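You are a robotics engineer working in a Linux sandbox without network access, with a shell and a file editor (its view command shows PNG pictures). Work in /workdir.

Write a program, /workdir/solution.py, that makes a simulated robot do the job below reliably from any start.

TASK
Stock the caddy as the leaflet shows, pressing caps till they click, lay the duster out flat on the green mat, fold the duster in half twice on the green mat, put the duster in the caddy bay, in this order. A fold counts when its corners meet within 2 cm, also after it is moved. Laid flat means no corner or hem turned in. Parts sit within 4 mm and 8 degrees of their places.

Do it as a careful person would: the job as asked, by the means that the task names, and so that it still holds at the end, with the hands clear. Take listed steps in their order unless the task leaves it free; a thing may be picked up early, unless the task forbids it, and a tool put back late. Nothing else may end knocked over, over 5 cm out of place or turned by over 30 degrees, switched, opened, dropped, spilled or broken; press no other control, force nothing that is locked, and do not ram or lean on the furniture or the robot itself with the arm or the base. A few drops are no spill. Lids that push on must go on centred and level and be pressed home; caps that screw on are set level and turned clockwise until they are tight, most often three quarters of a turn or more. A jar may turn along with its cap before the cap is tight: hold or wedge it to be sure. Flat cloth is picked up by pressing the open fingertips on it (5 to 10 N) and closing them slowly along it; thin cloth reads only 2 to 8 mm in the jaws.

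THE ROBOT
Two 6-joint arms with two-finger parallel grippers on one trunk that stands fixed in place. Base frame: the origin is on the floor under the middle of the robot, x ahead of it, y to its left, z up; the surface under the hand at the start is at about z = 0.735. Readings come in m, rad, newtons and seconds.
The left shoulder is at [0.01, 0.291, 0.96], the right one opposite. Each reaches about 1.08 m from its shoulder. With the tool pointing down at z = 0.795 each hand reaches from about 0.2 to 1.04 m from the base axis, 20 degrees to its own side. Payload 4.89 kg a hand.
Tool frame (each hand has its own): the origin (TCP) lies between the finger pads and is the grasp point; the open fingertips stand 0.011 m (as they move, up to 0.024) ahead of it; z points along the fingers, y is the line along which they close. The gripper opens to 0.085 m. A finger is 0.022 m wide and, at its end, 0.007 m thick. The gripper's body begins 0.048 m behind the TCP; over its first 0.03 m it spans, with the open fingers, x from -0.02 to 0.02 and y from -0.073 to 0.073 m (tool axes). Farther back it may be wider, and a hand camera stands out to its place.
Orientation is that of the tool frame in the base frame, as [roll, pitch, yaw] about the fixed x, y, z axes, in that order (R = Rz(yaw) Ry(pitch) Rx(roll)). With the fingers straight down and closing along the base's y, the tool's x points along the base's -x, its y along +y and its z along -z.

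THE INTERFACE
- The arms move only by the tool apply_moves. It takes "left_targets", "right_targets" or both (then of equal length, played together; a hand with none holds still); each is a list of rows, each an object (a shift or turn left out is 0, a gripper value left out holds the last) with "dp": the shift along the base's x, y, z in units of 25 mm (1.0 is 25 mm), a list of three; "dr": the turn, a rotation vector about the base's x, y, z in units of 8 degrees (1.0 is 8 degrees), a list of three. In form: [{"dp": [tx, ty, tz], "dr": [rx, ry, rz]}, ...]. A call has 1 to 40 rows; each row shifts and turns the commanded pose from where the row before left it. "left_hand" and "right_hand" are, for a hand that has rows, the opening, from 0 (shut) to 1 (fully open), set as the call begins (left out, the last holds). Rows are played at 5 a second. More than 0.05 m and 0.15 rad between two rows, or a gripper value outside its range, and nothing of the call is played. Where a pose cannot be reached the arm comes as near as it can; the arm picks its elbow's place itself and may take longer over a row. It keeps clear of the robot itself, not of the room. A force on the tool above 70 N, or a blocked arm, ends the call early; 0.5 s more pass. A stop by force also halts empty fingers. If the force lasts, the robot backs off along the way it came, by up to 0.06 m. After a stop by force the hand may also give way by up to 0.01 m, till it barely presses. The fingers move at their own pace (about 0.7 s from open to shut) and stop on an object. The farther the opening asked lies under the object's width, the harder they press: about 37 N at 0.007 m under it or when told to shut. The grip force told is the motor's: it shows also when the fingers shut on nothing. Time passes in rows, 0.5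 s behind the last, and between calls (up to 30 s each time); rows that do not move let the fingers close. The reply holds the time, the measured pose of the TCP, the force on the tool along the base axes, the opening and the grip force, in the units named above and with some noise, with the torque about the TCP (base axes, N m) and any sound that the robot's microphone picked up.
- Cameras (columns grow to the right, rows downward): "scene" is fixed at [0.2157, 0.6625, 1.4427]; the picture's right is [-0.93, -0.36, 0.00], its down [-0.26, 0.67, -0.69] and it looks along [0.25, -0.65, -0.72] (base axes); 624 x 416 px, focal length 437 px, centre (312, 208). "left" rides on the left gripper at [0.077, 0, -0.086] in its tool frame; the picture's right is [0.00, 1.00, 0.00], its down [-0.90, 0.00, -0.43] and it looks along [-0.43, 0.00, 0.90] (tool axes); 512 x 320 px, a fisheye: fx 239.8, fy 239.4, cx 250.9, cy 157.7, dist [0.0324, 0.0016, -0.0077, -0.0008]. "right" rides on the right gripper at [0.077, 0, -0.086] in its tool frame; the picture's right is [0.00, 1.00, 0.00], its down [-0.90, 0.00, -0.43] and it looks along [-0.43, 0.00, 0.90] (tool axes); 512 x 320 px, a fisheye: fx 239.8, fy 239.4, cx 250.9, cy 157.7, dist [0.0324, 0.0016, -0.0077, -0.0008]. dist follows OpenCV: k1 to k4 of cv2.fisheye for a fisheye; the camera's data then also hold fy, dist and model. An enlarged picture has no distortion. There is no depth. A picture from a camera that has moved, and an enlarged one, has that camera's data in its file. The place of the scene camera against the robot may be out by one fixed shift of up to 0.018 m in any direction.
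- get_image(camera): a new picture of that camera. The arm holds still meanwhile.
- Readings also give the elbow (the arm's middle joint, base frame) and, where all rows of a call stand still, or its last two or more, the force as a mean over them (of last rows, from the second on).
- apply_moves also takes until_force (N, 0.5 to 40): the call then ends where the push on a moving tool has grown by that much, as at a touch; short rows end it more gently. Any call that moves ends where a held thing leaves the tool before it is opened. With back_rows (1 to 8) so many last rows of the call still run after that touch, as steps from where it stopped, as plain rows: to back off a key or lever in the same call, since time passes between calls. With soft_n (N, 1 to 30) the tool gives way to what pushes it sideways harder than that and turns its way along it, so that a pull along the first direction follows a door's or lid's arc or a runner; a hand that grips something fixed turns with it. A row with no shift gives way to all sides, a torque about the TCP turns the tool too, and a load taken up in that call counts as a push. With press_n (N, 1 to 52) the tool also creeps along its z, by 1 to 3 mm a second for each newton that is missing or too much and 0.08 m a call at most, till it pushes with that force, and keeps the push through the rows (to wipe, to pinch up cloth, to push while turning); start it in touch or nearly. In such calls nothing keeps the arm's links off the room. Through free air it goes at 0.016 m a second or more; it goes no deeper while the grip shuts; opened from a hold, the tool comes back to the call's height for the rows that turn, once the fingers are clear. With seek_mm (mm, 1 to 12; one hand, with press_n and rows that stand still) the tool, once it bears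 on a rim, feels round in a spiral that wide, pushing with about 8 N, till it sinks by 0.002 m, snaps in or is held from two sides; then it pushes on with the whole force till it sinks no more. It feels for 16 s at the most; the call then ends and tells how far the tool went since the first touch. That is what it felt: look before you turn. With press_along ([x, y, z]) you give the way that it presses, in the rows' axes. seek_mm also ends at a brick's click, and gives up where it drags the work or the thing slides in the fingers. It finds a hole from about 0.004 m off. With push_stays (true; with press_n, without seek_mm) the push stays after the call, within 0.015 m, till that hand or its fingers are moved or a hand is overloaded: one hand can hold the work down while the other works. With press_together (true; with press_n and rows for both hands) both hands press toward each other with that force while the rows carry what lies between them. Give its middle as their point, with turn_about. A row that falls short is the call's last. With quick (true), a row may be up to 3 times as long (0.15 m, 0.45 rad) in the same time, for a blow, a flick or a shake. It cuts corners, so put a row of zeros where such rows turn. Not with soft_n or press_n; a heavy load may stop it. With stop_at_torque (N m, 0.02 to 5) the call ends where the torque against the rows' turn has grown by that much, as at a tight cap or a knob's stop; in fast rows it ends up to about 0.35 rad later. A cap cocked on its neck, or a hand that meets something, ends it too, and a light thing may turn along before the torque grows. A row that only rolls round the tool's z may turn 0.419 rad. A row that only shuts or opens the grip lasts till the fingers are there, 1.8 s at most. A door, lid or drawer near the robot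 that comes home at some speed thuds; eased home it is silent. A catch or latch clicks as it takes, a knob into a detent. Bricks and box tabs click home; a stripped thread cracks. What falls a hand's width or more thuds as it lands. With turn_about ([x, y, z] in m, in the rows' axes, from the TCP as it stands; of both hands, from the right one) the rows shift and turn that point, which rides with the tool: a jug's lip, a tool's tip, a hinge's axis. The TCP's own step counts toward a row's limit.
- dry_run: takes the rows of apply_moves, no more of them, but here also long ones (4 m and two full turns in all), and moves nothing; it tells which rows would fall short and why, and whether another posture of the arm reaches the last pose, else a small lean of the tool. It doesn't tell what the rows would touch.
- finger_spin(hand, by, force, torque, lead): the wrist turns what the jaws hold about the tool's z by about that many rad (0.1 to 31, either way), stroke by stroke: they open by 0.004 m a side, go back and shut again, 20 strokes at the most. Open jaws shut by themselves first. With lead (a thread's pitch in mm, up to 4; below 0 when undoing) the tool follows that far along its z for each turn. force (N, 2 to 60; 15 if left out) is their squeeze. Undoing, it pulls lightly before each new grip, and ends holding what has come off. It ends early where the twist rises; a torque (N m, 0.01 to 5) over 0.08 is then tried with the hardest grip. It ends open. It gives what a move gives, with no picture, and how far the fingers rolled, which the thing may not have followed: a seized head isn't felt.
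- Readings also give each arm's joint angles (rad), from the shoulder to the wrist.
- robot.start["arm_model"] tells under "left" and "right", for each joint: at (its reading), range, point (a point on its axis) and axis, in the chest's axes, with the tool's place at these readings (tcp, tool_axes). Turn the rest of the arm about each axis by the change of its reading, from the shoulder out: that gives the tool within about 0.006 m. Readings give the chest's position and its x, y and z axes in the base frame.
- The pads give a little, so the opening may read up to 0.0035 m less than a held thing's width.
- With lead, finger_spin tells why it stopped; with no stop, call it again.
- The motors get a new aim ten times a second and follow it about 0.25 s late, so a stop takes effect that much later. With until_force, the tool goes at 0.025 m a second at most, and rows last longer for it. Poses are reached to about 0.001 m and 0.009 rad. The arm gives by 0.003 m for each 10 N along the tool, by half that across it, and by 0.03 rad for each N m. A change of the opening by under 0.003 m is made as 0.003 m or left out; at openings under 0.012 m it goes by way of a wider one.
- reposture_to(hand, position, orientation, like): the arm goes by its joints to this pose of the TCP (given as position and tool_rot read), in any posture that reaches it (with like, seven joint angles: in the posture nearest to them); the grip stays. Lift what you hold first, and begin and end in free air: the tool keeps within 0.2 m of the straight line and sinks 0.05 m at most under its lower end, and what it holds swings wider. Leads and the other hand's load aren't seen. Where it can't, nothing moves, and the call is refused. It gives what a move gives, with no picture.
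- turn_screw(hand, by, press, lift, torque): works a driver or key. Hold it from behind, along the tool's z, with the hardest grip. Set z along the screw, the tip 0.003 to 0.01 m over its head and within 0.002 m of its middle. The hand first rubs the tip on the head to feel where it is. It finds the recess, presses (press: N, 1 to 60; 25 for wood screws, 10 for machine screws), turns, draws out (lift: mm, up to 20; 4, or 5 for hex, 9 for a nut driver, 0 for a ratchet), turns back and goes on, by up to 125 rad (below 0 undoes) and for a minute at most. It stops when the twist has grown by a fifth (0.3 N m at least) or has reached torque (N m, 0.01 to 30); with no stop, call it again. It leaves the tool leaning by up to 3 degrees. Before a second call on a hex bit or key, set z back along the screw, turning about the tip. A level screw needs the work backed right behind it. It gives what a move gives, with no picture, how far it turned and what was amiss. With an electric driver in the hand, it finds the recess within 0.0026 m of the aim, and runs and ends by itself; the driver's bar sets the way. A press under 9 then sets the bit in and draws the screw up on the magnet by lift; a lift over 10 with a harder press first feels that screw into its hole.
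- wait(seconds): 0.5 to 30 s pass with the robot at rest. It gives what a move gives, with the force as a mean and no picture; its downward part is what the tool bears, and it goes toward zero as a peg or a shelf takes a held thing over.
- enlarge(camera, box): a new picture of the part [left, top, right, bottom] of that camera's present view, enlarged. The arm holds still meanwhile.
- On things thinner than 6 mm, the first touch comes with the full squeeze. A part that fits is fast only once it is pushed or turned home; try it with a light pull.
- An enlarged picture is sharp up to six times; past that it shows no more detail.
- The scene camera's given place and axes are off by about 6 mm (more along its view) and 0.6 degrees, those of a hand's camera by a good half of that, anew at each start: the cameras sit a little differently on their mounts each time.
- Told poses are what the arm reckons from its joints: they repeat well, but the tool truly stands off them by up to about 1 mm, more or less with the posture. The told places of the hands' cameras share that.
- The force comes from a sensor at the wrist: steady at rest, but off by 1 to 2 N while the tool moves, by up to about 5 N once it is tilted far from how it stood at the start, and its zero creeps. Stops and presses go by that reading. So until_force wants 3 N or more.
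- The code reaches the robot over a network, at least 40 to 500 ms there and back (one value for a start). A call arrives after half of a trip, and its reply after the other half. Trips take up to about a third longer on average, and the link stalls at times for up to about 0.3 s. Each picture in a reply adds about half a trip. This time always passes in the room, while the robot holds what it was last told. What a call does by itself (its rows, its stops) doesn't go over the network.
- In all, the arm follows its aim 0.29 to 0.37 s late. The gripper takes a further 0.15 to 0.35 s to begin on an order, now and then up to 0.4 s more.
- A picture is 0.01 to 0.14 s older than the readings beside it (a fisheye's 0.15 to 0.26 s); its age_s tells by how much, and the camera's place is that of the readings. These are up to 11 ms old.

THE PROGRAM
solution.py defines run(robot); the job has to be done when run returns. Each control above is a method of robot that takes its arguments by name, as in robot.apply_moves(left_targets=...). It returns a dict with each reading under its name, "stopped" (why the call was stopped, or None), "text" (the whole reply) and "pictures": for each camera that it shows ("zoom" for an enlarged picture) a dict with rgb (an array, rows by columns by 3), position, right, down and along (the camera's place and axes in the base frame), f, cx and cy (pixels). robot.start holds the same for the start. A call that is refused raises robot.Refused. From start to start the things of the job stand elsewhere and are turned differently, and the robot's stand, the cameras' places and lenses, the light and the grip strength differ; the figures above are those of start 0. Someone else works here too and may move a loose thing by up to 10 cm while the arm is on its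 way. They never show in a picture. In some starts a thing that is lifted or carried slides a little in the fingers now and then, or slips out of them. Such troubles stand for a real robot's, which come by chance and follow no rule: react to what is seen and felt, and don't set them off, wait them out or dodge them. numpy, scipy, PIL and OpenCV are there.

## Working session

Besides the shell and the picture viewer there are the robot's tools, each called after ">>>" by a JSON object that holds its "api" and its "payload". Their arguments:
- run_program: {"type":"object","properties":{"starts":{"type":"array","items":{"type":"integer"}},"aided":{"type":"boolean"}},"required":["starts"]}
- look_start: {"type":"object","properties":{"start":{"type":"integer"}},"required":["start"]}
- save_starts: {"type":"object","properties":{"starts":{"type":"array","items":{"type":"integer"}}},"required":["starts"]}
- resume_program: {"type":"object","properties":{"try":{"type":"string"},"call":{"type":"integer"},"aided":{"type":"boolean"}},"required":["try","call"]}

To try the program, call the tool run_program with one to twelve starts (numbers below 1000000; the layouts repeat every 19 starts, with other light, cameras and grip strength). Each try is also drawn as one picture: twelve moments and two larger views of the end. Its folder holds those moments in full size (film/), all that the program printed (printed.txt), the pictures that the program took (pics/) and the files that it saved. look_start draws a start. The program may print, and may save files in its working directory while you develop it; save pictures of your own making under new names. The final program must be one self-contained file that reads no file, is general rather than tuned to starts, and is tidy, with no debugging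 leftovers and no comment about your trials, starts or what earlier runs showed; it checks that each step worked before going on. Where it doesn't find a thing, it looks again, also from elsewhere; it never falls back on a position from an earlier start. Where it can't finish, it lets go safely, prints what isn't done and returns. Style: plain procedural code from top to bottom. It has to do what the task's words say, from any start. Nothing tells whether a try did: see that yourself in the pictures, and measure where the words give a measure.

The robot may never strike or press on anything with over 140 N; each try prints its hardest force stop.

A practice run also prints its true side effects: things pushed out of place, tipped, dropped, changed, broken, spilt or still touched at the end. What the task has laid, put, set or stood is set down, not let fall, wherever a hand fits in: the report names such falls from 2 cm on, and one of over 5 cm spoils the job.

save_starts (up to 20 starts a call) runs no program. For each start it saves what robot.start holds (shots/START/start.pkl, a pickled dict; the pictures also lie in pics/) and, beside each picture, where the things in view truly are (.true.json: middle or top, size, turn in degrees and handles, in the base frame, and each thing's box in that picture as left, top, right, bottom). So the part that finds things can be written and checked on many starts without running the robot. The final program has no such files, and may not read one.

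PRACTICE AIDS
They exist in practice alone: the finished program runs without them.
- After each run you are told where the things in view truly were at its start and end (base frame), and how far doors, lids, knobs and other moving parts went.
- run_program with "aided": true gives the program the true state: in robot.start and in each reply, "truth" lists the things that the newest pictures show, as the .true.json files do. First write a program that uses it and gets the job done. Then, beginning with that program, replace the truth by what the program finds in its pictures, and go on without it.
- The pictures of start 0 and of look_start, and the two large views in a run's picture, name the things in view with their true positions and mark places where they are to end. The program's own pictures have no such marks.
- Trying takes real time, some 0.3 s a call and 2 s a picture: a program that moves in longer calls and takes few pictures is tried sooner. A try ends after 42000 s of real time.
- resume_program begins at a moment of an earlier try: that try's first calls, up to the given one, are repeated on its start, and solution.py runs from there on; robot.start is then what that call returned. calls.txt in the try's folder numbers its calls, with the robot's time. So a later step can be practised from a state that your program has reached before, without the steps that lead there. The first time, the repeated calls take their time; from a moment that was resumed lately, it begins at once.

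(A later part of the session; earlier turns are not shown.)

```bash
cd /workdir && cat src/p3_cloth.py
```

```text
# ---------------------------------------------------------------- seeing the mat and the duster

CLOTH = 0.296
MAT_TOP = 0.737
SCOOP_LEAN = 0.7


def mat_point(along, across, z=MAT_TOP):
    return at_height(bot["mat"]["centre"], z) + spin(bot["mat"]["yaw"]) @ [along, across, 0.0]


def locate_mat():
    for x, y in ((0.55, 0.22), (0.50, 0.05), (0.60, 0.40), (0.40, 0.22)):
        spot = np.array([x, y, MAT_TOP])
        for _ in range(2):
            colour, places = plan_view(look_from("left", spot, 0.55, field=1.15), spot, 0.36, MAT_TOP, 0.002)
            green = largest(ndimage.binary_opening(paint(colour, "mat"), iterations=3))
            log_picture("mat", colour * (1 - 0.5 * green[..., None]))
            if green.sum() < 5000:
                break
            centre, sides, angle = cv2.minAreaRect((places[green][:, :2] * 1000).astype(np.float32))
            spot = at_height(np.array(centre) / 1000, MAT_TOP)
            log("mat", spot.round(3), np.round(sides), round(angle, 1))
            if 385 < min(sides) and max(sides) < 440:
                handy = np.clip([0.52, 0.15, MAT_TOP], spot - [0.03, 0.018, 0.0], spot + [0.025, 0.0, 0.0])
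                bot["mat"] = {"middle": spot, "centre": handy, "yaw": wrap(np.radians(angle), np.pi / 2)}
                return
    raise RuntimeError("the green mat is not to be seen")


def duster_outline(view, centre):
    """The duster's outline on a level plane, anticlockwise with a point every millimetre."""
    colour, places = plan_view(view, centre, 0.30, centre[2] + 0.002)
    mask = ndimage.binary_fill_holes(largest(ndimage.binary_opening(paint(colour, "yellow"), iterations=2)))
    log_picture("plan", colour)
    if mask.sum() < 4000:
        return None
    cells = max(cv2.findContours(mask.astype(np.uint8), cv2.RETR_EXTERNAL, cv2.CHAIN_APPROX_NONE)[0], key=len)[:, 0]
    rim = ndimage.gaussian_filter1d(places[cells[:, 1], cells[:, 0], :2], 1.2, axis=0, mode="wrap")
    if area(rim) < 0:
        rim = rim[::-1]
    rim = np.vstack([rim, rim[:1]])
    run = np.concatenate([[0.0], np.cumsum(length(np.diff(rim, axis=0)))])
    marks = np.arange(0.0, run[-1], 0.001)
    return np.stack([np.interp(marks, run, rim[:, 0]), np.interp(marks, run, rim[:, 1])], -1)


def view_duster(spot, distance):
    """Look down on the duster, first at that spot and then all over the table; returns its outline."""
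    for lookout in [spot, *(mat_point(along, across) for across in (-0.33, 0.0, -0.6, 0.3) for along in (0.18, -0.12))]:
        for _ in range(3):
            hand = "left" if lookout[1] > mat_point(0.0, -0.2)[1] else "right"
            park(OTHER[hand])
            if gap(hand) < OPEN - 0.005:
                set_jaws({hand: OPEN})
            rim = duster_outline(look_from(hand, lookout, distance, field=0.95), lookout)
            log_truth("view", None)
            if rim is None:
                break
            middle = (rim.min(0) + rim.max(0)) / 2
            if np.abs(rim - lookout[:2]).max() < 0.42 * distance or length(middle - lookout[:2]) < 0.02:
                return rim
            lookout = at_height(middle, spot[2])
    raise RuntimeError("the duster is not to be found")


def cross(a, b):
    return a[..., 0] * b[..., 1] - a[..., 1] * b[..., 0]


def area(rim):
    return cross(rim, np.roll(rim, -1, axis=0)).sum() / 2


def rim_at(rim, mark):
    return rim[mark % len(rim)]


def stretch_of(rim, first, last):
    return rim_at(rim, np.arange(first, first + (last - first) % len(rim) + 1))


def bulge(points):
    return np.abs(cross(unit(points[-1] - points[0]), points - points[0])).max()


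def tip_at(rim, mark):
    """A tip of the outline: its point, its two arms, the angle between them and the way that halves it."""
    back, ahead = (unit(rim_at(rim, mark + 42 * sense) - rim_at(rim, mark + 6 * sense)) for sense in (-1, 1))
    angle = (bearing(back) - bearing(ahead)) % (2 * np.pi)
    return {"mark": mark, "point": rim[mark], "back": back, "ahead": ahead, "angle": angle,
            "inward": heading(bearing(ahead) + angle / 2)[:2]}


def tips_of(rim, arm=28):
    before, after = unit(rim - np.roll(rim, arm, axis=0)), unit(np.roll(rim, -arm, axis=0) - rim)
    turn = np.arctan2(cross(before, after), (before * after).sum(-1))
    marks = np.flatnonzero((turn > 0.7) & (turn == ndimage.maximum_filter1d(turn, 2 * arm, mode="wrap")))
    return [tip_at(rim, mark) for mark in marks]


def likely_edges(rim):
    """Pairs of tips that may be the two ends of one hem, the likeliest first."""
    found = []
    for first in tips_of(rim):
        for last in tips_of(rim):
            span, along = length(last["point"] - first["point"]), unit(last["point"] - first["point"])
            skews = np.arccos(np.clip([first["ahead"] @ along, -last["back"] @ along], -1, 1))
            oddness = np.abs(np.array([first["angle"], last["angle"]]) - np.pi / 2)
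            if 0.17 < span < 0.32 and ((skews < 0.6) & (oddness < 0.35)).any() and skews.max() < 0.9:
                found.append((skews.sum() + oddness.sum() + 15 * abs(span - CLOTH) + along @ [0.1, 0.4], first, last))
    found.sort(key=lambda entry: entry[0])
    log("edges", [(round(float(flaw), 2), a["point"].round(2).tolist(), b["point"].round(2).tolist()) for flaw, a, b in found])
    return [(first, last) for _, first, last in found if clear_of_caddy(first["point"]) and clear_of_caddy(last["point"])]


def four_corners(rim):
    """The marks of the outline's points nearest the corners of the rectangle round it, anticlockwise."""
    box = cv2.boxPoints(cv2.minAreaRect((rim * 1000).astype(np.float32))) / 1000.0
    if area(box) < 0:
        box = box[::-1]
    outward = unit(unit(box - np.roll(box, 1, axis=0)) + unit(box - np.roll(box, -1, axis=0)))
    return np.argmax(rim @ outward.T, axis=0)


def frame_of(rim):
    """Where the lines of the outline's four sides meet, anticlockwise."""
    marks = four_corners(rim)
    sides = [stretch_of(rim, a, b) for a, b in zip(marks, np.roll(marks, -1))]
    starts, ends = (np.array([side[k * len(side) // 6:(k + 2) * len(side) // 6 + 1].mean(0) for side in sides]) for k in (1, 3))
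    ways, last_ways = unit(ends - starts), np.roll(unit(ends - starts), 1, axis=0)
    return starts + ways * (cross(np.roll(starts, 1, axis=0) - starts, last_ways) / (cross(ways, last_ways) + 1e-9))[:, None]


def midline(rim, way):
    """Of the two lines that halve the duster, the one nearer that way: its start, its end and its direction."""
    frame = frame_of(rim)
    halves = np.array([at_height(point, MAT_TOP) for point in (frame + np.roll(frame, 1, axis=0)) / 2])
    ways = unit(halves - np.roll(halves, 2, axis=0))
    k = np.argmax(ways @ way)
    return halves[k - 2], halves[k], ways[k]


def folded(rim, folds):
    """Is this the outline of the duster with so many folds, its layers flush and no corner or hem turned in?"""
    frame = frame_of(rim)
    sides = np.sort(length(frame - np.roll(frame, 1, axis=0)))
    surplus = sides - CLOTH * np.repeat([0.5 if folds > 0 else 1.0, 0.5 if folds > 1 else 1.0], 2)
    lacks = length(rim[:, None] - frame).min(0)
    inside = np.array([cv2.pointPolygonTest(frame.astype(np.float32), point.tolist(), True) for point in rim[::4]])
    log("folded?", folds, "share", round(area(rim) / CLOTH ** 2, 2), *(((surplus * 1000).round(), (lacks * 1000).round(), round(inside.min() * 1000), round(inside.max() * 1000)) if abs(surplus).max() < 0.05 else ()))
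    return abs(surplus).max() < 0.016 and lacks.max() < (0.014 if folds else 0.009) and abs(inside).max() < 0.012


def on_mat(rim):
    return (np.abs((rim - bot["mat"]["middle"][:2]) @ spin(bot["mat"]["yaw"])[:2, :2]) < [0.212, 0.202]).all()


def on_caddy(points):
    """Level points in the caddy's own axes."""
    return (points[..., :2] - bot["caddy"]["place"][:2]) @ bot["caddy"]["axes"][:2, :2]


def clear_of_caddy(spot):
    """Is there room for a pinch at the spot, off the bay's walls and away from the parts?"""
    own = on_caddy(spot)
    return abs(np.abs(own).max() - 0.099) > 0.045 and length(SOCKETS[:, :2] - own).min() > 0.125


# ---------------------------------------------------------------- pinching and laying

def holds_cloth(hand):
    return 0.0006 < gap(hand) < 0.02


def pinch(goals, opening=0.04):
    """Press the open fingertips on the cloth at these poses, close them along it by steps, and shut them clear of the table."""
    hands = sorted(goals, reverse=True)
    stops = within_reach({h: raised(goals[h], 0.90) for h in hands}, goals, level_pads=True)
    if not stops:
        return False
    move(*stops, jaws={h: opening for h in hands})
    for hand in hands:
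        feel({hand: raised(here(hand), 0.752)}, 3)
    for width in np.linspace(opening, 0.01, 5):
        stay(hands, 2 if width == opening else 1, {h: width for h in hands}, press_n=5)
    move({h: shifted(here(h), 0.004 * UP) for h in hands})
    set_jaws({h: 0.0 for h in hands})
    log("pinched", hands, [gap(h) for h in hands], [float(round(here(h)[2], 4)) for h in hands])
    return all(holds_cloth(h) for h in hands)


def scoop(hand, edge, inward, layers, push=0.007):
    """Take all layers by their edge: one pad pushes against it on the mat and lifts it, and the other closes on it."""
    wide, floor = 0.055 if layers < 4 else 0.07, 0.0
    slant = (0.0004 + 0.002 * layers) / wide
    yaw = grip_across(edge, inward, 0.0)[3]

    def pad_at(reach, height, lean, opening=wide):
        where = pose([0.0, 0.0, 0.0], yaw, lean, bearing(inward))
        across = np.sin(lean) * UP + np.cos(lean) * inward
        ahead = (0.024 - 0.013 * (opening / OPEN) ** 2.7) * tool_axes(where)[:, 2]
        middle = edge + reach * inward + (floor + height) * UP + opening / 2 * across
        return {hand: carried(where, ahead, middle, across * np.sign(inward[1]) * tilt * (lean - slant))}

    for tilt in (0.0, 0.25, 0.5, -0.25, 0.75):
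        approach = pad_at(-0.015, 0.15, slant), pad_at(-0.015, 0.012, slant)
        if reachable(*approach, *(pad_at(push + 0.012, 0.013, SCOOP_LEAN, opening) for opening in (wide, 0.0))):
            break
    else:
        return False
    move(*approach, jaws={hand: wide})
    for _ in range(3):
        feel(pad_at(-0.015, -0.006, slant), 3)
        if here(hand)[2] < pad_at(0.0, 0.004, slant)[hand][2]:
            break
    else:
        return False
    floor = here(hand)[2] - pad_at(0.0, 0.0, slant)[hand][2]
    play(route([pad_at(push, 0.0, slant)], step=0.004), press_n=3)
    play(route([pad_at(push + 0.006, 0.006, slant), pad_at(push + 0.011, 0.011, SCOOP_LEAN / 2),
                pad_at(push + 0.012, 0.013, SCOOP_LEAN)], step=0.003, turn=0.09))
    log_peek(hand)
    for opening in np.linspace(wide, 0.0, 5)[1:]:
        play(route([pad_at(push + 0.012, 0.013, SCOOP_LEAN, opening)]), {hand: opening})
    stay([hand], 2)
    log("scooped", hand, layers, tilt, round(floor, 4), gap(hand))
    return holds_cloth(hand) and gap(hand) > 0.0017


def let_go():
    """Open the hands that are down at the cloth and draw them off it, back along the fingers and then up."""
    hands = [hand for hand in SIDE if here(hand)[2] < 0.85 or holds_cloth(hand)]
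    if hands:
        set_jaws({hand: max(0.016, gap(hand) + 0.008) for hand in hands})
        away = {hand: shifted(here(hand), [*(-0.055 * here(hand)[4:]), 0.015]) for hand in hands}
        play(route([away, {hand: shifted(away[hand], 0.06 * UP) for hand in hands}], step=0.012))
        play(route([{hand: raised(here(hand), max(0.90, here(hand)[2])) for hand in hands}]))


def set_down():
    """Lower the duster onto the mat if a hand still holds it up, and let go."""
    high = [hand for hand in SIDE if holds_cloth(hand) and fingertips(here(hand))[2] > MAT_TOP + 0.04]
    if len(high) == 1 and not holds_cloth(OTHER[high[0]]):
        park(OTHER[high[0]])
    if high:
        middle = np.mean([fingertips(here(hand)) for hand in high], axis=0)
        goals = mat_point(-0.08, 0.0, min(middle[2], MAT_TOP + 0.25)), mat_point(0.07, 0.0, MAT_TOP + 0.03)
        carry(*({hand: shifted(here(hand), goal - middle) for hand in high} for goal in goals), step=0.02)
    let_go()


def grip_across(spot, way, liked, z=0.772):
    """The pose for a pinch at the spot, with the fingers closing along that way and a yaw near the liked one."""
    return pose(at_height(spot, z), liked + wrap(bearing(way) + np.pi / 2 - liked, np.pi))


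def stretch():
    """Draw the hands apart until the cloth between them is just taut; returns the span between the fingertips."""
    left, right = here("left"), here("right")
    way = unit(left[:3] - right[:3])
    feel({"left": shifted(left, way * (0.45 - length(left[:3] - right[:3])))}, 4)
    span = length(fingertips(here("left")) - fingertips(here("right"))) - 0.006
    log("span", round(span, 3), force("left"), force("right"), gap("left"), gap("right"))
    return span


def pair_poses(along, height, span, yaws, tip=0.42):
    """Both hands side by side over the mat, leaning in toward each other and, by tip, back."""
    return {hand: on_tips(mat_point(along, side * span / 2, MAT_TOP + height), yaws[hand],
                          spin(bot["mat"]["yaw"]) @ [-tip, -side * 0.42, 0.0]) for hand, side in SIDE.items()}


def carry(*stops, **pace):
    """Move what the hands hold through the goals; False if they are out of reach or it slips."""
    stops = within_reach(*stops)
    return bool(stops) and move(*stops, **pace)


def lay_out(twists=(0.0, 0.0)):
    """Both hands hold the duster: lift it, pull it taut and draw it out over the mat from near to far.

    The left hand has turned by the twists when the duster hangs and when it lies, the right one the other way."""
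    left, right = here("left"), here("right")
    apart = fingertips(left) - fingertips(right)
    turn = wrap(bot["mat"]["yaw"] + np.pi / 2 - bearing(apart))
    hanging, lying = ({"left": left[3] + turn + twist, "right": right[3] + turn - twist} for twist in twists)
    if not carry({h: shifted(here(h), 0.05 * UP) for h in SIDE}, pair_poses(-0.10, 0.33, length(apart) - 0.01, hanging, 0.2),
                 step=0.03, ease=0.5):
        return
    span = stretch()
    log_truth("stretched", "left")
    if holds_cloth("left") and holds_cloth("right") and carry(pair_poses(-0.22, 0.30, span, hanging), step=0.025, ease=1.0):
        stay(list(SIDE), 3)
        carry(pair_poses(-0.12, 0.225, span, hanging), pair_poses(0.075, 0.045, span, lying),
              pair_poses(0.125, 0.016, span, lying), step=0.02)


def trail_way():
    return heading(bot["mat"]["yaw"] + 1.21)


def trail_out(*course):
    """Hang the duster over the mat and lower it, so that its lowest tip trails; each stop is a run, a height and a lean."""
    start = here("right")
    for back in (0.0, 0.05, 0.10):
        top, *lower = (on_tips(mat_point(0.0, 0.0, MAT_TOP + height) + max(run - back, -0.28) * trail_way(), start[3], lean * trail_way())
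                       for run, height, lean in course)
        risen = pose(at_height(0.7 * start + 0.3 * top, top[2] + 0.06), start[3], 0.5, bearing(top[:3] - shoulder("right")))
        stops = within_reach(*({"right": where} for where in (shifted(start, 0.12 * UP), risen, top, *lower)))
        if stops:
            return move(*stops[:3], step=0.035, ease=0.8) and not stay(["right"], 3) and move(*stops[3:], step=0.02)
    return False


def open_by_trailing(rim, tries):
    """Hang the duster up by a tip and trail it. If it hangs long, take its other end too and lay it out between the hands."""
    middle = rim.mean(0)
    liked = trail_way()[:2] * (0.5 if bot["lays"] else 0.0)
    tips = sorted(tips_of(rim), key=lambda tip: 0.06 * abs(tip["angle"] - np.pi / 2) - length(tip["point"] - middle) - tip["point"] @ liked)
    outer = [(tip["point"] + 0.028 * tip["inward"], tip["inward"]) for tip in tips]
    inner = [(point + share * (middle - point), middle - point) for share in (0.7, 0.35) for point in rim[::60]]
    spots = [entry for group, count in ((outer, 2), (inner, 1)) for entry in
             [(spot, way) for spot, way in group if clear_of_caddy(spot) and length(spot - shoulder("right")[:2]) < 0.91][:count]]
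    if not spots:
        park("right")
        if clear_of_caddy(middle) and pinch({"left": grip_across(middle, heading(tries), easy_yaw("left", middle), 0.81)}):
            carry({"left": shifted(here("left"), 0.25 * UP)}, step=0.03)
        return "missed"
    park("left")
    spot, way = spots[tries % len(spots)]
    if not (pinch({"right": grip_across(spot, way, easy_yaw("right", spot), 0.81)})
            and trail_out((0.12, 0.385, 0.7), (-0.15, 0.255, 0.5), (-0.24, 0.17, 0.4))):
        return "missed"
    set_jaws({"left": OPEN})
    rim = duster_outline(look_from("left", mat_point(0.0, -0.03), 0.42, -0.9, field=0.9), mat_point(0.0, -0.03))
    log_truth("trails", "right")
    end = rim is not None and tip_at(rim, np.argmax(rim @ trail_way()[:2]))
    if (end and (end["point"] - fingertips(here("right"))[:2]) @ trail_way()[:2] > 0.17
            and pinch({"left": grip_across(end["point"] + 0.026 * end["inward"], end["inward"], -0.6, 0.79)})):
        lay_out()
        return "trailed"
    park("left")
    trail_out((0.12, 0.29, 0.6), (-0.16, 0.14, 0.5), (-0.25, 0.03, 0.4))
    return "dragged"


def lay_by_edge(first, last, middle, depth):
    """Pinch the duster at both ends of a hem and lay it out; False if the hands can't get at them.

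    A corner close to the middle is pinched farther in by the depth, where only the top layer comes up."""
    along = unit(last["point"] - first["point"])
    turns_over = along @ heading(1.2)[:2] < 0
    tips = dict(zip(SIDE, (first, last) if turns_over else (last, first)))
    facing = bearing(tips["left"]["point"] - tips["right"]["point"]) - np.pi / 2
    twists = (np.pi / 4, np.pi / 2) if turns_over else (-np.pi / 4, 0.0)
    deeper = {hand: depth * (length(tip["point"] - middle) < 0.185) for hand, tip in tips.items()}
    grips = {hand: wrist_spared(hand, grip_across(tip["point"] + (0.02 + deeper[hand]) * tip["inward"], tip["inward"],
                                                  facing - SIDE[hand] * (np.pi / 2 + twists[0])),
                                bot["mat"]["yaw"] - facing + SIDE[hand] * max(twists, key=abs)) for hand, tip in tips.items()}
    if (length(grips["left"][:2] - grips["right"][:2]) < 0.17
            or not within_reach({h: raised(grips[h], 0.90) for h in SIDE}, grips, level_pads=True)):
        return False
    log("edge lay", "flip" if turns_over else "same", list(deeper.values()), [round(grips[h][3], 1) for h in SIDE])
    if pinch(grips, 0.046) and not any(deeper[hand] and gap(hand) > 0.0033 for hand in SIDE):
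        lay_out(twists)
    return True


def touch_down(hand, grip, opening):
    """Set the open fingertips on the cloth; False if the place is out of reach."""
    stops = within_reach({hand: raised(grip, 0.88)}, {hand: grip}, level_pads=True)
    if stops:
        move(*stops, jaws={hand: opening})
        feel({hand: raised(here(hand), 0.752)}, 3)
    return bool(stops)


def draw_out(hand, tip, out, lack):
    """One fingertip pins the cloth while the other, pressing on the corner's tip, opens and draws it out."""
    if touch_down(hand, grip_across(tip - 0.024 * out, out, -SIDE[hand] * 0.6, 0.785), 0.036):
        stay([hand], 2, press_n=5)
        start = here(hand)
        for run in np.linspace(0.0, lack + 0.002, 2 + int(lack / 0.007))[1:]:
            play({hand: [raised(shifted(start, run / 2 * out), here(hand)[2])]}, {hand: 0.036 + run}, press_n=5)
        move({hand: raised(here(hand), 0.79)}, step=0.008)
        move({hand: raised(here(hand), 0.88)})


def wipe_out(hand, tip, out, lack):
    """Stroke a corner that lies turned in outward, with a pad just clear of the flat cloth."""
    behind = max(0.027, lack + 0.006)
    if touch_down(hand, grip_across(tip - (behind - 0.03) * out, out, -SIDE[hand] * 0.6, 0.785), 0.06):
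        low = shifted(here(hand), 0.0065 * UP)
        end = shifted(low, (behind + lack + 0.003) * out)
        play(route([{hand: low}, {hand: end}, {hand: raised(end, 0.79)}], step=0.008))
        play(route([{hand: raised(end, 0.88)}]))


def smooth_corners(rim):
    """Where the duster lies square but for its corners, smooth those; False if it doesn't, or if that has stopped helping."""
    frame = frame_of(rim)
    outs = unit(frame - frame.mean(0))
    lacks = (frame * outs).sum(1) - (rim @ outs.T).max(0)
    if (np.abs(length(frame - np.roll(frame, 1, axis=0)) - CLOTH).max() > 0.016 or not 0.006 < lacks.max() < 0.05
            or in_a_row("smoothed") and lacks.sum() > bot["lack"] - 0.003):
        return False
    bot["lack"] = lacks.sum()
    fronts = [rim[rim @ out > (rim @ out).max() - 0.004] for out in outs]
    blunt = [lack > 0.023 or lack > 0.011 and np.ptp(cross(out, front)) > 0.025 for out, lack, front in zip(outs, lacks, fronts)]
    for k in sorted(np.flatnonzero(lacks > 0.005), key=lambda k: (blunt[k], outs[k, 1])):
        hand = "left" if outs[k, 1] > 0 else "right"
        log("corner", hand, round(lacks[k], 3), "wipe" if blunt[k] else "draw")
        park(OTHER[hand])
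        tip = at_height(fronts[k].mean(0) + 0.0017 * outs[k], MAT_TOP)
        if blunt[k]:
            wipe_out(hand, tip, at_height(outs[k], 0.0), lacks[k])
            break
        draw_out(hand, tip, at_height(outs[k], 0.0), lacks[k])
    return True


def in_a_row(name):
    """How many of the latest steps with the duster went by that name."""
    return next((k for k, past in enumerate(reversed(bot["lays"])) if past != name), len(bot["lays"]))


def spread(rim):
    """Take one step toward a duster that lies flat, the finest that its state allows; returns that step's name."""
    share = area(rim) / CLOTH ** 2
    if share > 0.85 and on_mat(rim) and smooth_corners(rim):
        return "smoothed"
    depth = (0.014, 0.038, 0.026)[in_a_row("laid") % 3] if share < 0.66 else 0.0
    if share > (0.33 if in_a_row("laid") < 4 else 0.8) and any(lay_by_edge(*edge, rim.mean(0), depth) for edge in likely_edges(rim)):
        return "laid"
    return open_by_trailing(rim, in_a_row("missed") + in_a_row("dragged") // 3)
```

```bash
cd /workdir && cat src/p4_fold.py src/p5_run.py src/m_full.py src/dev_head.py src/x_head.py
```

```text
# ---------------------------------------------------------------- folding and packing

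def fold_once(rim, tries):
    """Pinch the middles of the near and far hems, lift until the halves hang together, and draw them out to the right."""
    ahead = heading(bot["mat"]["yaw"])
    rightward = np.cross(ahead, UP)
    near, far, along = midline(rim, ahead)
    inset = 0.02 + 0.005 * (tries % 2)
    if not pinch({"left": pose(far - inset * along + 0.036 * UP, bearing(along)),
                  "right": pose(near + inset * along + 0.036 * UP, bearing(along))}):
        return
    grips = {hand: here(hand) for hand in SIDE}
    crests = {hand: fingertips(grips[hand]) - 0.018 * tool_axes(grips[hand])[:, 2] for hand in SIDE}
    middle = (crests["left"] + crests["right"]) / 2
    swing = wrap(bearing(ahead) - bearing(along))

    def held(across, height, tip):
        turn = Rotation.from_rotvec(tip * ahead) * Rotation.from_rotvec(swing * UP)
        return {hand: carried(grips[hand], middle, mat_point(0.0, across, MAT_TOP + height), turn.as_rotvec()) for hand in SIDE}

    if carry({hand: shifted(grips[hand], 0.15 * UP) for hand in SIDE}, held(0.07, 0.175, 0.0), held(0.06, 0.15, 0.0),
             held(0.0, 0.11, 0.15), held(-0.092, 0.035, 0.5), held(-0.10, 0.025, 0.5), step=0.012):
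        slip_off(list(SIDE), 0.04 * rightward)


def slip_off(hands, run):
    """Open the fingers and draw them off a fold level, which tips it over flat."""
    set_jaws({hand: gap(hand) + 0.012 for hand in hands})
    away = {hand: shifted(here(hand), run + 0.004 * UP) for hand in hands}
    play(route([away, {hand: shifted(away[hand], 0.06 * UP) for hand in hands}], step=0.012))
    play(route([{hand: raised(here(hand), CLEAR) for hand in hands}]))


def fold_again(rim, tries):
    """Take both corners of the strip's near end and turn that end over onto the far one."""
    ahead = heading(bot["mat"]["yaw"])
    along = midline(rim, ahead)[2]
    leftward = np.cross(UP, along)
    corners = sorted((at_height(corner, MAT_TOP) for corner in frame_of(rim)), key=lambda corner: corner @ leftward)
    sides = {hand: sorted(pair, key=lambda corner: corner @ along) for hand, pair in (("right", corners[:2]), ("left", corners[2:]))}
    inset, push = ((0.02, 0.005), (0.012, 0.008), (0.028, 0.011))[tries % 3]
    park("left")
    if not all(scoop(hand, near + inset * along, -SIDE[hand] * leftward, 2, push) for hand, (near, _) in sides.items()):
        return
    log_truth("scooped", "left")

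    def turned_over(share, height, roll):
        return {hand: on_tips((1 - share) * (near + inset * along) + share * (far - (inset + 0.004) * along)
                              - (0.001 + 0.007 * SIDE[hand]) * leftward + height * UP, bearing(along) + SIDE[hand] * roll,
                              -SIDE[hand] * leftward * SCOOP_LEAN * (0.94 + 3 * height)) for hand, (near, far) in sides.items()}

    for roll in (2.6, 2.4, 2.2, 2.0):
        stops = within_reach(turned_over(0.05, 0.04, 0.4), turned_over(0.25, 0.085, 1.2), turned_over(0.5, 0.115, 1.7),
                             turned_over(0.8, 0.07, min(roll, 2.3)), turned_over(1.0, 0.03, roll), turned_over(1.0, 0.02, roll))
        if stops:
            if not move(*stops, step=0.015):
                carry(*stops[:2][::-1], turned_over(0.0, 0.016, 0.0), step=0.015)
            log_truth("placed", "left")
            return


def drag_into_bay(rim, tries):
    """Take the packet by its closed corner and draw it over a corner of the bay, along the bay's diagonal."""
    park("left")
    clear_mat()
    frame = frame_of(rim)
    corner = frame[np.argmax(frame @ heading(bot["mat"]["yaw"] - 2.1)[:2])]
    inward = at_height(unit(frame.mean(0) - corner), 0.0)
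    corner = at_height(corner, MAT_TOP) + inward * ((rim - corner) @ inward[:2]).min()
    if not scoop("right", corner, inward, 4, 0.005 + 0.003 * (tries % 3)):
        return
    bay, sockets = at_height(bot["caddy"]["place"], MAT_TOP), bearing(bot["caddy"]["axes"][:, 0])
    way = max((heading(sockets + turn) for turn in (-np.pi / 4, np.pi / 4)), key=lambda way: way @ (bay - corner))
    grip = here("right")
    yaw = grip[3] + wrap(bearing(way) - bearing(-inward))
    if carry(*({"right": where} for where in (
            on_tips(corner + 0.05 * UP, grip[3], grip[4:]), on_tips(bay - 0.17 * way + 0.055 * UP, yaw, -SCOOP_LEAN * way),
            on_tips(bay - 0.05 * way + 0.055 * UP, yaw, -0.4 * way), on_tips(bay + 0.06 * way + 0.05 * UP, yaw, 0.2 * heading(sockets)),
            on_tips(bay + 0.092 * way + 0.034 * UP, yaw, 0.2 * heading(sockets)))), step=0.012):
        log_peek("right")
        slip_off(["right"], 0.015 * way)


def pack_duster():
    """Look at the duster, do the step that its state calls for, and so on until it lies folded in the bay."""
    stage, tries, spot = 0, 0, mat_point(0.18, -0.33)
    for _ in range(70):
        rim = view_duster(at_height(spot, MAT_TOP + 0.004 * stage), 0.42 if stage > 1 else 0.55)
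        if stage == 3 and np.abs(on_caddy(rim)).max() < 0.106 and folded(rim, 2):
            return
        reached = next((k for k in sorted({min(stage + 1, 3), stage, 1} - {0}, reverse=True) if folded(rim, k - 1) and on_mat(rim)), 0)
        stage, tries = (reached, 0) if reached != stage else (stage, tries + 1)
        if tries > 3:
            stage = 0
        log_stage(stage, tries)
        try:
            if stage:
                (fold_once, fold_again, drag_into_bay)[stage - 1](rim, tries)
            bot["lays"].append("folded" if stage else spread(rim))
        except RuntimeError as trouble:
            print("trying again:", trouble)
            log("TROUBLE", traceback.format_exc()[-400:])
            bot["lays"].append("missed")
        set_down()
        spot = (mat_point(0.0, 0.0), mat_point(0.0, -0.03), mat_point(0.06, -0.03), bot["caddy"]["place"])[stage]
    raise RuntimeError("the duster won't come right")


# ---------------------------------------------------------------- moving the caddy

def see_caddy():
    go_and_face("right", bot["caddy"]["place"], 0.40, easy_yaw("right", bot["caddy"]["place"]))
    return track_caddy()


def carry_caddy(goal):
    """Take the caddy by a side wall, lift it a little and set it down as the goal stands."""
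    caddy, pivot = bot["caddy"], np.array([0.025, 0.0, 0.0])
    facing = bearing(caddy["axes"][:, 0])
    turn = wrap(bearing(goal["axes"][:, 0]) - facing)
    start, end = point_of(caddy, pivot), at_height(point_of(goal, pivot), TABLE)
    easy = easy_yaw("right", (start + end) / 2) - turn / 2
    for side, (along, about) in [(side, way) for way in ((0.04, 0.0), (-0.01, np.pi)) for side in (1, -1)]:
        grip = pose(point_of(caddy, np.array([along, side * 0.0985, 0.034])), easy + wrap(facing + about - easy))
        stops = [{"right": carried(grip, start, start + min(1.0, 1.5 * share) * (end - start) + 0.012 * UP, share * turn * UP)}
                 for share in np.linspace(0.0, 1.0, 7)]
        if reachable({"right": raised(grip, 0.90)}, *stops):
            break
    else:
        raise RuntimeError("the caddy is out of reach")
    move({"right": raised(grip, 0.90)}, {"right": shifted(grip, 0.03 * UP)}, jaws={"right": 0.016})
    feel({"right": grip}, 5)
    log("wall", side, along, round(turn, 2), (here("right") - grip)[:3].round(4), force("right"))
    if here("right")[2] < grip[2] + 0.008:
        set_jaws({"right": 0.0})
        log("wall gap", gap("right"), force("right"), bot["now"]["right_wrist_torque"])
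        if gap("right") > 0.002 and move(stops[0], step=0.004):
            log_caddy_state()
            if not play(route(stops[1:], step=0.005, turn=0.04), until_force=15):
                bot["caddy"] = dict(goal, place=at_height(goal["place"], caddy["place"][2]))
            log_caddy_state()
            feel({"right": shifted(here("right"), -0.014 * UP)}, 8, 0.002)
    set_jaws({"right": 0.016})
    move({"right": shifted(here("right"), 0.04 * UP)}, step=0.015)
    move({"right": raised(here("right"), CLEAR)})


def clear_mat():
    """Stand the caddy to the right of the mat, with a free corner of the bay toward it."""
    for _ in range(5):
        if not see_caddy():
            locate_caddy("right")
        facing = bearing(bot["caddy"]["axes"][:, 0])
        angle = min(bot["mat"]["yaw"] + np.radians([-60, -160]), key=lambda angle: abs(wrap(angle - facing)))
        place = bot["mat"]["middle"] + spin(bot["mat"]["yaw"]) @ [-0.075, -0.44, 0.0] - 0.025 * heading(angle)
        if length((place - bot["caddy"]["place"])[:2]) < 0.025 and abs(wrap(angle - facing)) < 0.2:
            return
        carry_caddy(thing(CADDY, place, spin(angle)))
    raise RuntimeError("the caddy can't be moved off the mat")


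def put_caddy_back(home):
    for _ in range(3):
        if not see_caddy():
            return
        turn = wrap(bearing(home["axes"][:, 0]) - bearing(bot["caddy"]["axes"][:, 0]))
        if length((home["place"] - bot["caddy"]["place"])[:2]) < 0.025 and abs(turn) < 0.25:
            return
        carry_caddy(home)
# ---------------------------------------------------------------- the job

def give_up():
    """Set down whatever the hands hold and take them away."""
    try:
        if holds_part():
            over = pose(mat_point(-0.05, -0.02, CLEAR))
            move({"right": raised(here("right"), CLEAR)}, {"right": over})
            feel({"right": raised(over, TABLE + 0.02)}, 4)
            release(gap("right"))
        elif len(bot["stocked"]) == len(PARTS):
            set_down()
        park("left", "right")
    except (RuntimeError, bot["robot"].Refused) as trouble:
        print("the hands are not clear:", trouble)


def do_job(to_do):
    park("left", "right")
    calibrate("left")
    locate_mat()
    park("left")
    calibrate("right")
    stock_caddy()
    to_do[:1], home = [], bot["caddy"]
    to_do.append("put the caddy back")
    clear_mat()
    pack_duster()
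    to_do.pop(0)
    put_caddy_back(home)
    to_do.pop(0)
    park("left", "right")


def run(robot):
    bot.update(robot=robot, now=robot.start, lens=robot.start["pictures"], survey=[], lays=[], stocked=[], clicks=0,
               mount={hand: np.zeros(6) for hand in SIDE}, balance={hand: np.ones(3, np.float32) for hand in SIDE})
    to_do = ["stock the caddy", "lay the duster flat, fold it twice and put it in the bay"]
    try:
        do_job(to_do)
    except (RuntimeError, robot.Refused) as trouble:
        print("not done:", "; ".join(to_do), "-", trouble)
        give_up()
def run(robot):
    robot = dev_begin(robot); bot["most"] = 13
    try:
        do_job([1, 2]); log("DONE")
    except KeyError as e:
        log("FAILED", repr(e))
    except Exception:
        log("FAILED", traceback.format_exc()[-600:])
    if TRUTH: robot.get_image(camera="scene"); spread_log()
import os, time, pickle, traceback
_log = open("log.txt", "a"); _t0 = time.time(); _n = [0]
def log(*a): print(f"[{bot['now']['t']:.0f} w{time.time()-_t0:.0f} c{_n[0]}]", *a, file=_log, flush=True)
def log_picture(name, colour): cv2.imwrite(f"{name}_{_n[0]:03d}.png", np.clip(colour, 0, 255).astype(np.uint8)[..., ::-1])
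TAG = [""]
def log_view(view):
    d = {k: v for k, v in view.items() if k not in ("rgb", "colour")}
    d["png"] = cv2.imencode(".png", view["rgb"])[1]; d["tag"] = TAG[0]; d["truth"] = dict(TRUTH); d["now"] = {k: v for k, v in bot["now"].items() if k.startswith(("left_", "right_"))}
    d["mount"] = dict(bot["mount"]); d["balance"] = dict(bot["balance"])
    os.makedirs("views", exist_ok=True); pickle.dump(d, open(f"views/{_n[0]:03d}.pkl", "wb"))
TRUTH = {}
def log_truth(tag, hand):
    if not TRUTH: return
    if hand: bot["robot"].get_image(camera="scene")
    d = TRUTH.get("duster")
    if d:
        k = np.array(d["own_corners"])
        log(" T", tag, d["lies_open"], d["top_z"], np.round((k - (here(hand)[:3] if hand else 0)) * 1000).astype(int).tolist())
TN = {'bottle':'cleaner bottle','tube':'swab tube','brush':'dusting brush','blower':'air blower'}
def log_error(name, item):
    t = TRUTH.get(TN.get(name, name))
    if t: log(" T err", ((middle_of(item) - t["centre"]) * 1000).round(1), t["tilt"])
def log_caddy(name):
    t = TRUTH.get("caddy bay")
    if t: log(" T caddy", ((bot["caddy"]["place"] - t["top"]) * 1000).round(1)[:2], np.degrees(wrap(bearing(bot["caddy"]["axes"][:, 0]) - np.radians(t["yaw"] + 90))).round(1))
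def log_held(name, held):
    t = TRUTH.get(TN.get(name, name))
    if t: log(" T held", ((np.array(t["centre"]) - middle_of(held)) @ tool_axes(here("right")) * 1000).round(1), t["tilt"])
def log_placed(name):
    if not TRUTH: return
    bot["robot"].get_image(camera="right"); t = TRUTH.get(TN.get(name, name))
    log(" T placed", name, ((np.array(t["centre"]) - socket_point(name)) @ bot["caddy"]["axes"] * 1000).round(1), t["tilt"])
def startno(): return int(os.getcwd().split("start")[-1].split("_")[0])
class Spy:
    def __init__(s, r):
        s.r = r; s.start = r.start; s.Refused = r.Refused; s.seen(r.start)
    def seen(s, got):
        for t in got.get("truth") or []: TRUTH[t["name"]] = t
    def __getattr__(s, name):
        def call(**k):
            got = getattr(s.r, name)(**k); _n[0] += 1; s.seen(got)
            if got.get("stopped") and "as was asked" not in got["stopped"]: log("STOP", got["stopped"][:260])
            if name == "dry_run":
                if "every row" not in got["text"]: log("DRY", got["text"][:140])
            elif name not in ("enlarge", "get_image"):
                for l in got["text"].split("\n"):
                    if not l.startswith(("t:", "left_", "right_", "chest", "stopped", "left joints allow", "right joints allow", "stops so far")): log("TXT", l[:220])
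            return got
        return call
def dev_begin(robot):
    robot = Spy(robot)
    lens = {h: robot.start["pictures"].get(h) or robot.get_image(camera=h)["pictures"][h] for h in SIDE}
    bot.update(robot=robot, now=robot.start if "left_position" in robot.start else robot.r.wait(seconds=0.5), lens=lens,
               survey=[], lays=[], clicks=0, stocked=[], mount={h: np.zeros(6) for h in SIDE}, balance={h: np.ones(3, np.float32) for h in SIDE})
    return robot
def log_stop(attempt):
    if attempt >= bot.get("most", 99): raise RuntimeError("enough")
PEEK = [False]
def log_peek(hand, size=0.12):
    if PEEK[0]: log_picture("peek", np.rot90(look(hand, fingertips(here(hand)), size)["rgb"], 2))
def log_caddy_state():
    if not TRUTH: return
    bot["robot"].get_image(camera="right"); t = TRUTH["cleaning caddy"]
    log(" T caddy", t["centre"], t["yaw"], t.get("tilt"), gap("right"), force("right"), bot["now"]["right_wrist_torque"])
STEPS = [0]
def log_stage(stage, tries):
    STEPS[0] += 1; log("STAGE", stage, tries)
    if STEPS[0] > bot.get("most", 99): raise KeyError("enough")
CAL = {18: ([0.00311, 0.00152, -0.00999, 0.00363, 0.00712, -0.0039], [0.968, 1, 1.053], [0.653, 0.187], 87.2),
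       0: ([-0.00022, 0.00058, -0.00804, -2e-05, -0.00046, 0.00359], [0.983, 1, 1.019], [0.457, 0.171], 3.8),
       6: ([-0.0035, -0.00146, 0.00242, 0.00205, -0.00036, 0.00177], [0.957, 1, 1.013], [0.49, 0.339], 6.3)}
def setup(robot):
    robot = dev_begin(robot); robot.get_image(camera="scene")
    mount, balance, spot, angle = CAL[startno()]
    bot["mount"]["left"] = np.array(mount); bot["balance"]["left"] = np.array(balance, np.float32)
    spot = at_height(spot, MAT_TOP)
    bot["mat"] = {"middle": spot, "centre": np.clip([0.52, 0.15, MAT_TOP], spot - [0.035, 0.03, 0.0], spot + [0.03, 0.0, 0.0]), "yaw": wrap(np.radians(angle), np.pi / 2)}
    t = TRUTH["caddy bay"]; bot["caddy"] = thing(CADDY, at_height(t["top"], TABLE), spin(np.radians(t["yaw"] + 90)))
    return robot
def side_shot(name):
    c = np.array(TRUTH["duster"]["centre"]); p = bot["robot"].get_image(camera="scene")["pictures"]["scene"]
    u, v = project(dict(p, origin=p["position"], axes=np.array([p["right"], p["down"], p["along"]]).T), c)
    u, v = np.clip(u, 110, 514), np.clip(v, 90, 326)
    log_picture(name, bot["robot"].enlarge(camera="scene", box=[float(u - 110), float(v - 90), float(u + 110), float(v + 90)])["pictures"]["zoom"]["rgb"])
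def peek(spot, toward, name="peek"):
    v = look_from("left", at_height(spot, 0.75), 0.26, toward, 0.9, field=0.8); log_picture(name, v["rgb"])
def runno(): return int(os.path.basename(os.getcwd())[:3])
def spread_log(tag=""):
    k = np.array(TRUTH["duster"]["own_corners"]); d = length(k[:, None] - k[None])
    log(" SPREAD", tag, round(d.max() * 1000), [round(d[i, (i + 1) % 4] * 1000) for i in range(4)], np.round((k - k.mean(0)) * 1000).astype(int).tolist())
```

```bash
cd /workdir && cat lg.sh; ls runs | grep 056; echo ---; tail -22 runs/056_start33*/log.txt | cut -c1-220; echo ----; tail -45 runs/056_start23*/log.txt | cut -c1-200
```

```text
#!/bin/bash
# lg.sh RUNGLOB PATTERN [maxlines]
for d in runs/$1*; do echo "== $d"; grep -E "$2" $d/log.txt | sed -E 's/np.False_/U/g; s/np.True_/L/g; s/np.float(64|32)//g; s/array//g; s/ +/ /g; s/\[ /[/g; s/ \]/]/g; s/^\[([0-9]+) w[0-9]+ (c[0-9]+)\]/\2/' | cut -c1-${W:-170} | tail -${3:-60}; done
056_start0
056_start22
056_start23
056_start25
056_start32
056_start33
056_start35
056_start37
---
[296 w398 c188] track [-1.1  0.3  0. ] 0.0 0.009
[305 w420 c196] caddy [0.542 0.04  0.736] 0.9402597402597402
[310 w430 c199] track [-0.3  0.2  0. ] 0.0 0.009
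[320 w450 c207] caddy [0.5417 0.04   0.736 ] 0.9460847240051348
[320 w450 c207] FAILED ecent call last):
  File "solution.py", line 1731, in run
    do_job([1, 2]); log("DONE")
    ~~~~~~^^^^^^^^
  File "solution.py", line 1615, in do_job
    stock_caddy()
    ~~~~~~~~~~~^^
  File "solution.py", line 967, in stock_caddy
    if put_in(name, own) and in_place(name):
       ~~~~~~^^^^^^^^^^^
  File "solution.py", line 906, in put_in
    own = hover_over_socket(name, own) and check_hold(name, own)
          ~~~~~~~~~~~~~~~~~^^^^^^^^^^^
  File "solution.py", line 898, in hover_over_socket
    raise RuntimeError("the caddy can't be made out")
RuntimeError: the caddy can't be made out

[320 w452 c208]  SPREAD  178 [89, 152, 89, 107] [[-48, -20, -2], [-73, 65, 6], [73, 21, -2], [48, -65, -2]]
----
[139 w483 c112] ease [2.4 0.3 8.9] [ 3.7 -0.1  6.7]
[140 w502 c113] ease [3.4 0.7 7.9] [1.2 0.9 9. ]
[142 w520 c114] ease [3.6 0.9 7.6] [0.4 0.3 9.9]
[143 w538 c115] ease [3.6 0.9 7.6] [0.5 0.6 9.9]
[146 w560 c118] track [0. 0. 0.] 0.002 0.066
[146 w564 c119] hold 0.81 0.8 [-0.   0.   0.9] 0.0 0.0338
[146 w564 c119] hold 0.81 0.81 [0.1 0.  0.6] 0.4 0.0338
[146 w564 c119]  T held [ 2.5  1.5 -6. ] 1
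[146 w564 c119]  T caddy [2.7 0.9] -0.1
[150 w592 c121] touch [-0.1  0.  11.2] [1.  0.1 0.2]
[151 w609 c122] ease [ 1.5 -1.1  8.6] [ 0.5 -1.9  7.3]
[153 w628 c123] ease [ 1.8 -1.8  8.1] [ 0.6 -0.9  9.4]
[154 w645 c124] ease [ 1.8 -2.   8.1] [ 0.2  0.5 10.1]
[157 w665 c127] track [ 0.1 -1.1  0. ] 0.004 0.056
[157 w666 c128] hold 0.79 0.79 [-0. -0. -0.] 0.0 0.0338
[157 w666 c128] hold 0.79 0.83 [ 0.4 -0.  -0.2] 1.3 0.0338
[157 w666 c128]  T held [ 2.4  0.6 -5.9] 1
[157 w666 c128]  T caddy [ 2.9 -0.2] -0.1
[161 w691 c130] touch [-0.2  0.8 10.6] [-0.3 -0.2  1.1]
[163 w704 c131] ease [-0.4  1.5  9.4] [-0.8  1.7  9.3]
[164 w717 c132] ease [-0.4  2.   9.2] [-0.6  1.   9.9]
[169 w742 c136] spots [(np.float64(5.63), array([ 0.65, -0.1 ,  0.76]), np.float64(-1.5)), (np.float64(6.34), array([ 0.65, -0.1 ,  0.76]), np.float64(1.0))]
[173 w764 c140] spots [(np.float64(0.01), array([0.42, 0.21, 0.76]), np.float64(0.5)), (np.float64(0.01), array([0.45, 0.21, 0.76]), np.float64(0.5))]
[179 w797 c143] laid [0.42  0.21  0.755] [-0.4  0.4  2.4] 1
[190 w826 c154] inspect bottle [('bottle', np.False_, np.float64(0.47)), ('bottle', np.True_, np.float64(0.13)), ('bottle cap', np.False_, np.float64(0.2)), ('bottle cap', np.True_, np.float64(0.23))]
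[199 w839 c162] inspect bottle []
[205 w853 c170] inspect bottle [('bottle', np.False_, np.float64(0.26)), ('bottle', np.True_, np.float64(0.38)), ('bottle cap', np.False_, np.float64(0.92)), ('bottle cap', np.True_, np.float64(0.79))
[222 w882 c186] inspect bottle [('bottle', np.False_, np.float64(0.44)), ('bottle', np.True_, np.float64(0.13)), ('bottle cap', np.False_, np.float64(0.19)), ('bottle cap', np.True_, np.float64(0.22))
[272 w951 c226] FAILED Traceback (most recent call last):
  File "solution.py", line 1731, in run
    do_job([1, 2]); log("DONE")
    ~~~~~~^^^^^^^^
  File "solution.py", line 1615, in do_job
    stock_caddy()
    ~~~~~~~~~~~^^
  File "solution.py", line 965, in stock_caddy
    own = pick_up(name, guess)
  File "solution.py", line 867, in pick_up
    item, view = find(name, guess)
                 ~~~~^^^^^^^^^^^^^
  File "solution.py", line 659, in find
    raise RuntimeError(f"the {name} is not to be found")
RuntimeError: the bottle is not to be found

[272 w953 c227]  SPREAD  158 [124, 30, 135, 143] [[19, -78, -3], [52, 41, -10], [30, 35, 10], [-100, 1, 2]]
```

```bash
cd /workdir && W=160 ./lg.sh 056_start23 "." 200 | head -50; ls runs/056_start23 runs/056_start23/views
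```

```text
== runs/056_start23
c9 caddy [0.4457 -0.0564 0.736] 0.9737762237762237
c25 calibrated left [5.3 -3.6 -3.5 1.5 -4.1 2.4 -5.8 -1.8 0. 14.5 3.1 -5.4] 0.4
c29 mat [0.486 0.181 0.737] [394. 376.] 90.0
c33 mat [0.463 0.179 0.737] [416. 396.] 0.8
c42 caddy [0.4436 -0.059 0.736] 0.9716981132075472
c58 calibrated right [2.7 1.4 -4.9 -3.8 -0.3 -0.7 -3.9 0.1 -0. 13.4 8.2 -0.9] 0.43
c70 inspect bottle [('bottle', U, (0.77)), ('bottle', L, (0.17)), ('bottle cap', U, (0.27)), ('bottle cap', L, (0.3))]
c74 hover bottle 0.51 yaw 2.3 -0.0 crowd 11.05
c74 T err [-1.6 0.1 0.] 0
c77 down ((0.83), ([1.8, 0. , 0.]))
c78 gripped 0.0338 25.0
c82 track [2.4 1. 0.] 0.001 0.062
c83 hold 0.72 0.79 [0. 0. 2.4] 0.0 0.0338
c83 hold 0.72 0.79 [-0.1 0. 2.4] -0.3 0.0338
c83 T held [1. 0.9 -0.5] 1
c83 T caddy [2.1 1.1] 0.8
c85 touch [0.4 -0.4 12.3] [0.9 0.8 0.3]
c86 ease [0.8 -0.1 10.5] [0.1 -0.5 9.8]
c87 ease [0.9 -0.1 10.5] [0.3 -0.5 10.1]
c90 track [0.5 -0.4 0.] 0.004 0.061
c91 hold 0.84 0.83 [-0. -0. -0.4] 0.0 0.0338
c91 hold 0.84 0.84 [-0.1 -0. -0.4] -0.2 0.0338
c91 T held [1.2 0.7 -2.5] 0
c91 T caddy [2.6 0.7] -0.2
c93 touch [-0.2 0.2 11.8] [-0.8 -0.2 0.9]
c94 ease [-0.4 0.2 10.6] [-0.6 -1. 10.]
c95 ease [-0.3 0.2 10.6] [-0.3 -0.9 10.]
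c98 track [0.2 0.1 0.] 0.006 0.053
c99 hold 0.83 0.84 [0. 0. 0.2] 0.0 0.0338
c99 hold 0.83 0.85 [0.1 0. 0.2] 0.3 0.0338
c99 T held [1.2 0.3 -2.9] 0
c99 T caddy [2.9 0.8] -0.1
c101 touch [0.6 -0.2 14.3] [-0.3 -0.4 1.4]
c102 ease [-0.4 -0.8 13.3] [-2.3 -1.4 8.1]
c103 ease [-2.3 -0.7 12.2] [-3. -0.4 6.4]
c104 ease [-3. -0.6 11.] [-0.4 -1.5 9.5]
c105 ease [-2.4 -1.4 10.9] [1. -0.2 8.]
c108 track [-0.1 0. 0.] 0.005 0.059
c109 hold 0.74 0.8 [-0. 0. 2.7] 0.0 0.0338
c109 hold 0.74 0.83 [0.4 0. 2.8] 1.4 0.0338
c109 T held [2.4 0.6 -2.4] 0
c109 T caddy [2.7 0.8] -0.1
c111 touch [0.4 0.2 11.3] [1.3 -0.9 1.8]
c112 ease [2.4 0.3 8.9] [3.7 -0.1 6.7]
c113 ease [3.4 0.7 7.9] [1.2 0.9 9.]
c114 ease [3.6 0.9 7.6] [0.4 0.3 9.9]
c115 ease [3.6 0.9 7.6] [0.5 0.6 9.9]
c118 track [0. 0. 0.] 0.002 0.066
c119 hold 0.81 0.8 [-0. 0. 0.9] 0.0 0.0338
runs/056_start23:
calls.txt
clutter_070.png
clutter_136.png
clutter_140.png
film
film.png
log.txt
mat_029.png
mat_033.png
pics
printed.txt
solution.py
views

runs/056_start23/views:
005.pkl
009.pkl
013.pkl
017.pkl
021.pkl
025.pkl
029.pkl
033.pkl
038.pkl
042.pkl
046.pkl
050.pkl
054.pkl
058.pkl
062.pkl
066.pkl
070.pkl
074.pkl
077.pkl
082.pkl
083.pkl
090.pkl
091.pkl
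098.pkl
099.pkl
108.pkl
109.pkl
118.pkl
119.pkl
127.pkl
128.pkl
136.pkl
140.pkl
150.pkl
154.pkl
158.pkl
162.pkl
166.pkl
170.pkl
174.pkl
178.pkl
182.pkl
186.pkl
190.pkl
194.pkl
198.pkl
202.pkl
206.pkl
210.pkl
214.pkl
218.pkl
222.pkl
226.pkl
```

```bash
cd /workdir && cat vw.py mont.py; W=160 ./lg.sh 056_start33 "track|caddy" 30; ls runs/056_start33/views | tail -20
```

```text
import pickle,glob,cv2,numpy as np
from mont import mont
import solution as S
def load(f,mount=None):
    d=pickle.load(open(f,'rb')); d['rgb']=cv2.imdecode(d['png'],1); d['colour']=d['rgb'].astype(np.float32); d['file']=f
    hand=min(('left','right'),key=lambda h:np.linalg.norm(np.array(d['now'][h+'_position'])-d['position'])); d['hand']=hand
    d['colour']=d['colour']*d['balance'][hand]
    return S.corrected(d,d['mount'][hand] if mount is None else mount)
def views(run,tag=''):
    return [v for v in map(load,sorted(glob.glob(f'runs/{run}/views/*.pkl'))) if v['tag'].startswith(tag)]
RUNS=[r.split('/')[-1] for r in sorted(glob.glob('runs/013_*'))]
import sys
from PIL import Image, ImageDraw
def mont(files,out,cols=3,scale=1.0,label=True):
    ims=[Image.open(f).convert('RGB') if isinstance(f,str) else Image.fromarray(f) for f in files]
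    ims=[im.resize((int(im.width*scale),int(im.height*scale)),Image.LANCZOS) if scale!=1 else im for im in ims]
    w=max(i.width for i in ims);h=max(i.height for i in ims)
    rows=(len(ims)+cols-1)//cols
    W=Image.new('RGB',(w*min(cols,len(ims)),h*rows))
    for j,im in enumerate(ims):
        if label and isinstance(files[j],str): ImageDraw.Draw(im).text((3,3),'/'.join(files[j].split('/')[-3:]).replace('/pics',''),fill=(255,0,255))
        W.paste(im,(w*(j%cols),h*(j//cols)))
    W.save(out)
if __name__=='__main__':
    mont(sys.argv[4:],sys.argv[1],int(sys.argv[2]),float(sys.argv[3]))
== runs/056_start33
c9 caddy [0.537 0.0483 0.736] 0.9768270944741533
c38 caddy [0.5386 0.0333 0.736] 0.9856396866840731
c78 track [3.1 0.5 0.] 0.003 0.035
c79 T caddy [3.1 0.2] -0.1
c89 track [-2.7 -0.7 0.] 0.0 0.022
c111 track [2.1 1.1 0.] 0.0 0.038
c112 T caddy [2.5 0.6] 0.6
c120 track [-2. -1.2 0.] 0.0 0.024
c146 track [-0.4 -0.3 0.] 0.0 0.039
c147 T caddy [0.1 -0.9] -0.1
c155 track [0.7 0.6 0.] 0.0 0.028
c177 track [-0.9 -0.5 0.] 0.0 0.009
c185 caddy [0.542 0.0399 0.736] 0.9479843953185956
c188 track [-1.1 0.3 0.] 0.0 0.009
c196 caddy [0.542 0.04 0.736] 0.9402597402597402
c199 track [-0.3 0.2 0.] 0.0 0.009
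c207 caddy [0.5417 0.04 0.736] 0.9460847240051348
 stock_caddy()
 File "solution.py", line 967, in stock_caddy
 raise RuntimeError("the caddy can't be made out")
RuntimeError: the caddy can't be made out
134.pkl
138.pkl
141.pkl
146.pkl
147.pkl
155.pkl
156.pkl
161.pkl
165.pkl
169.pkl
172.pkl
177.pkl
181.pkl
185.pkl
188.pkl
192.pkl
196.pkl
199.pkl
203.pkl
207.pkl
```

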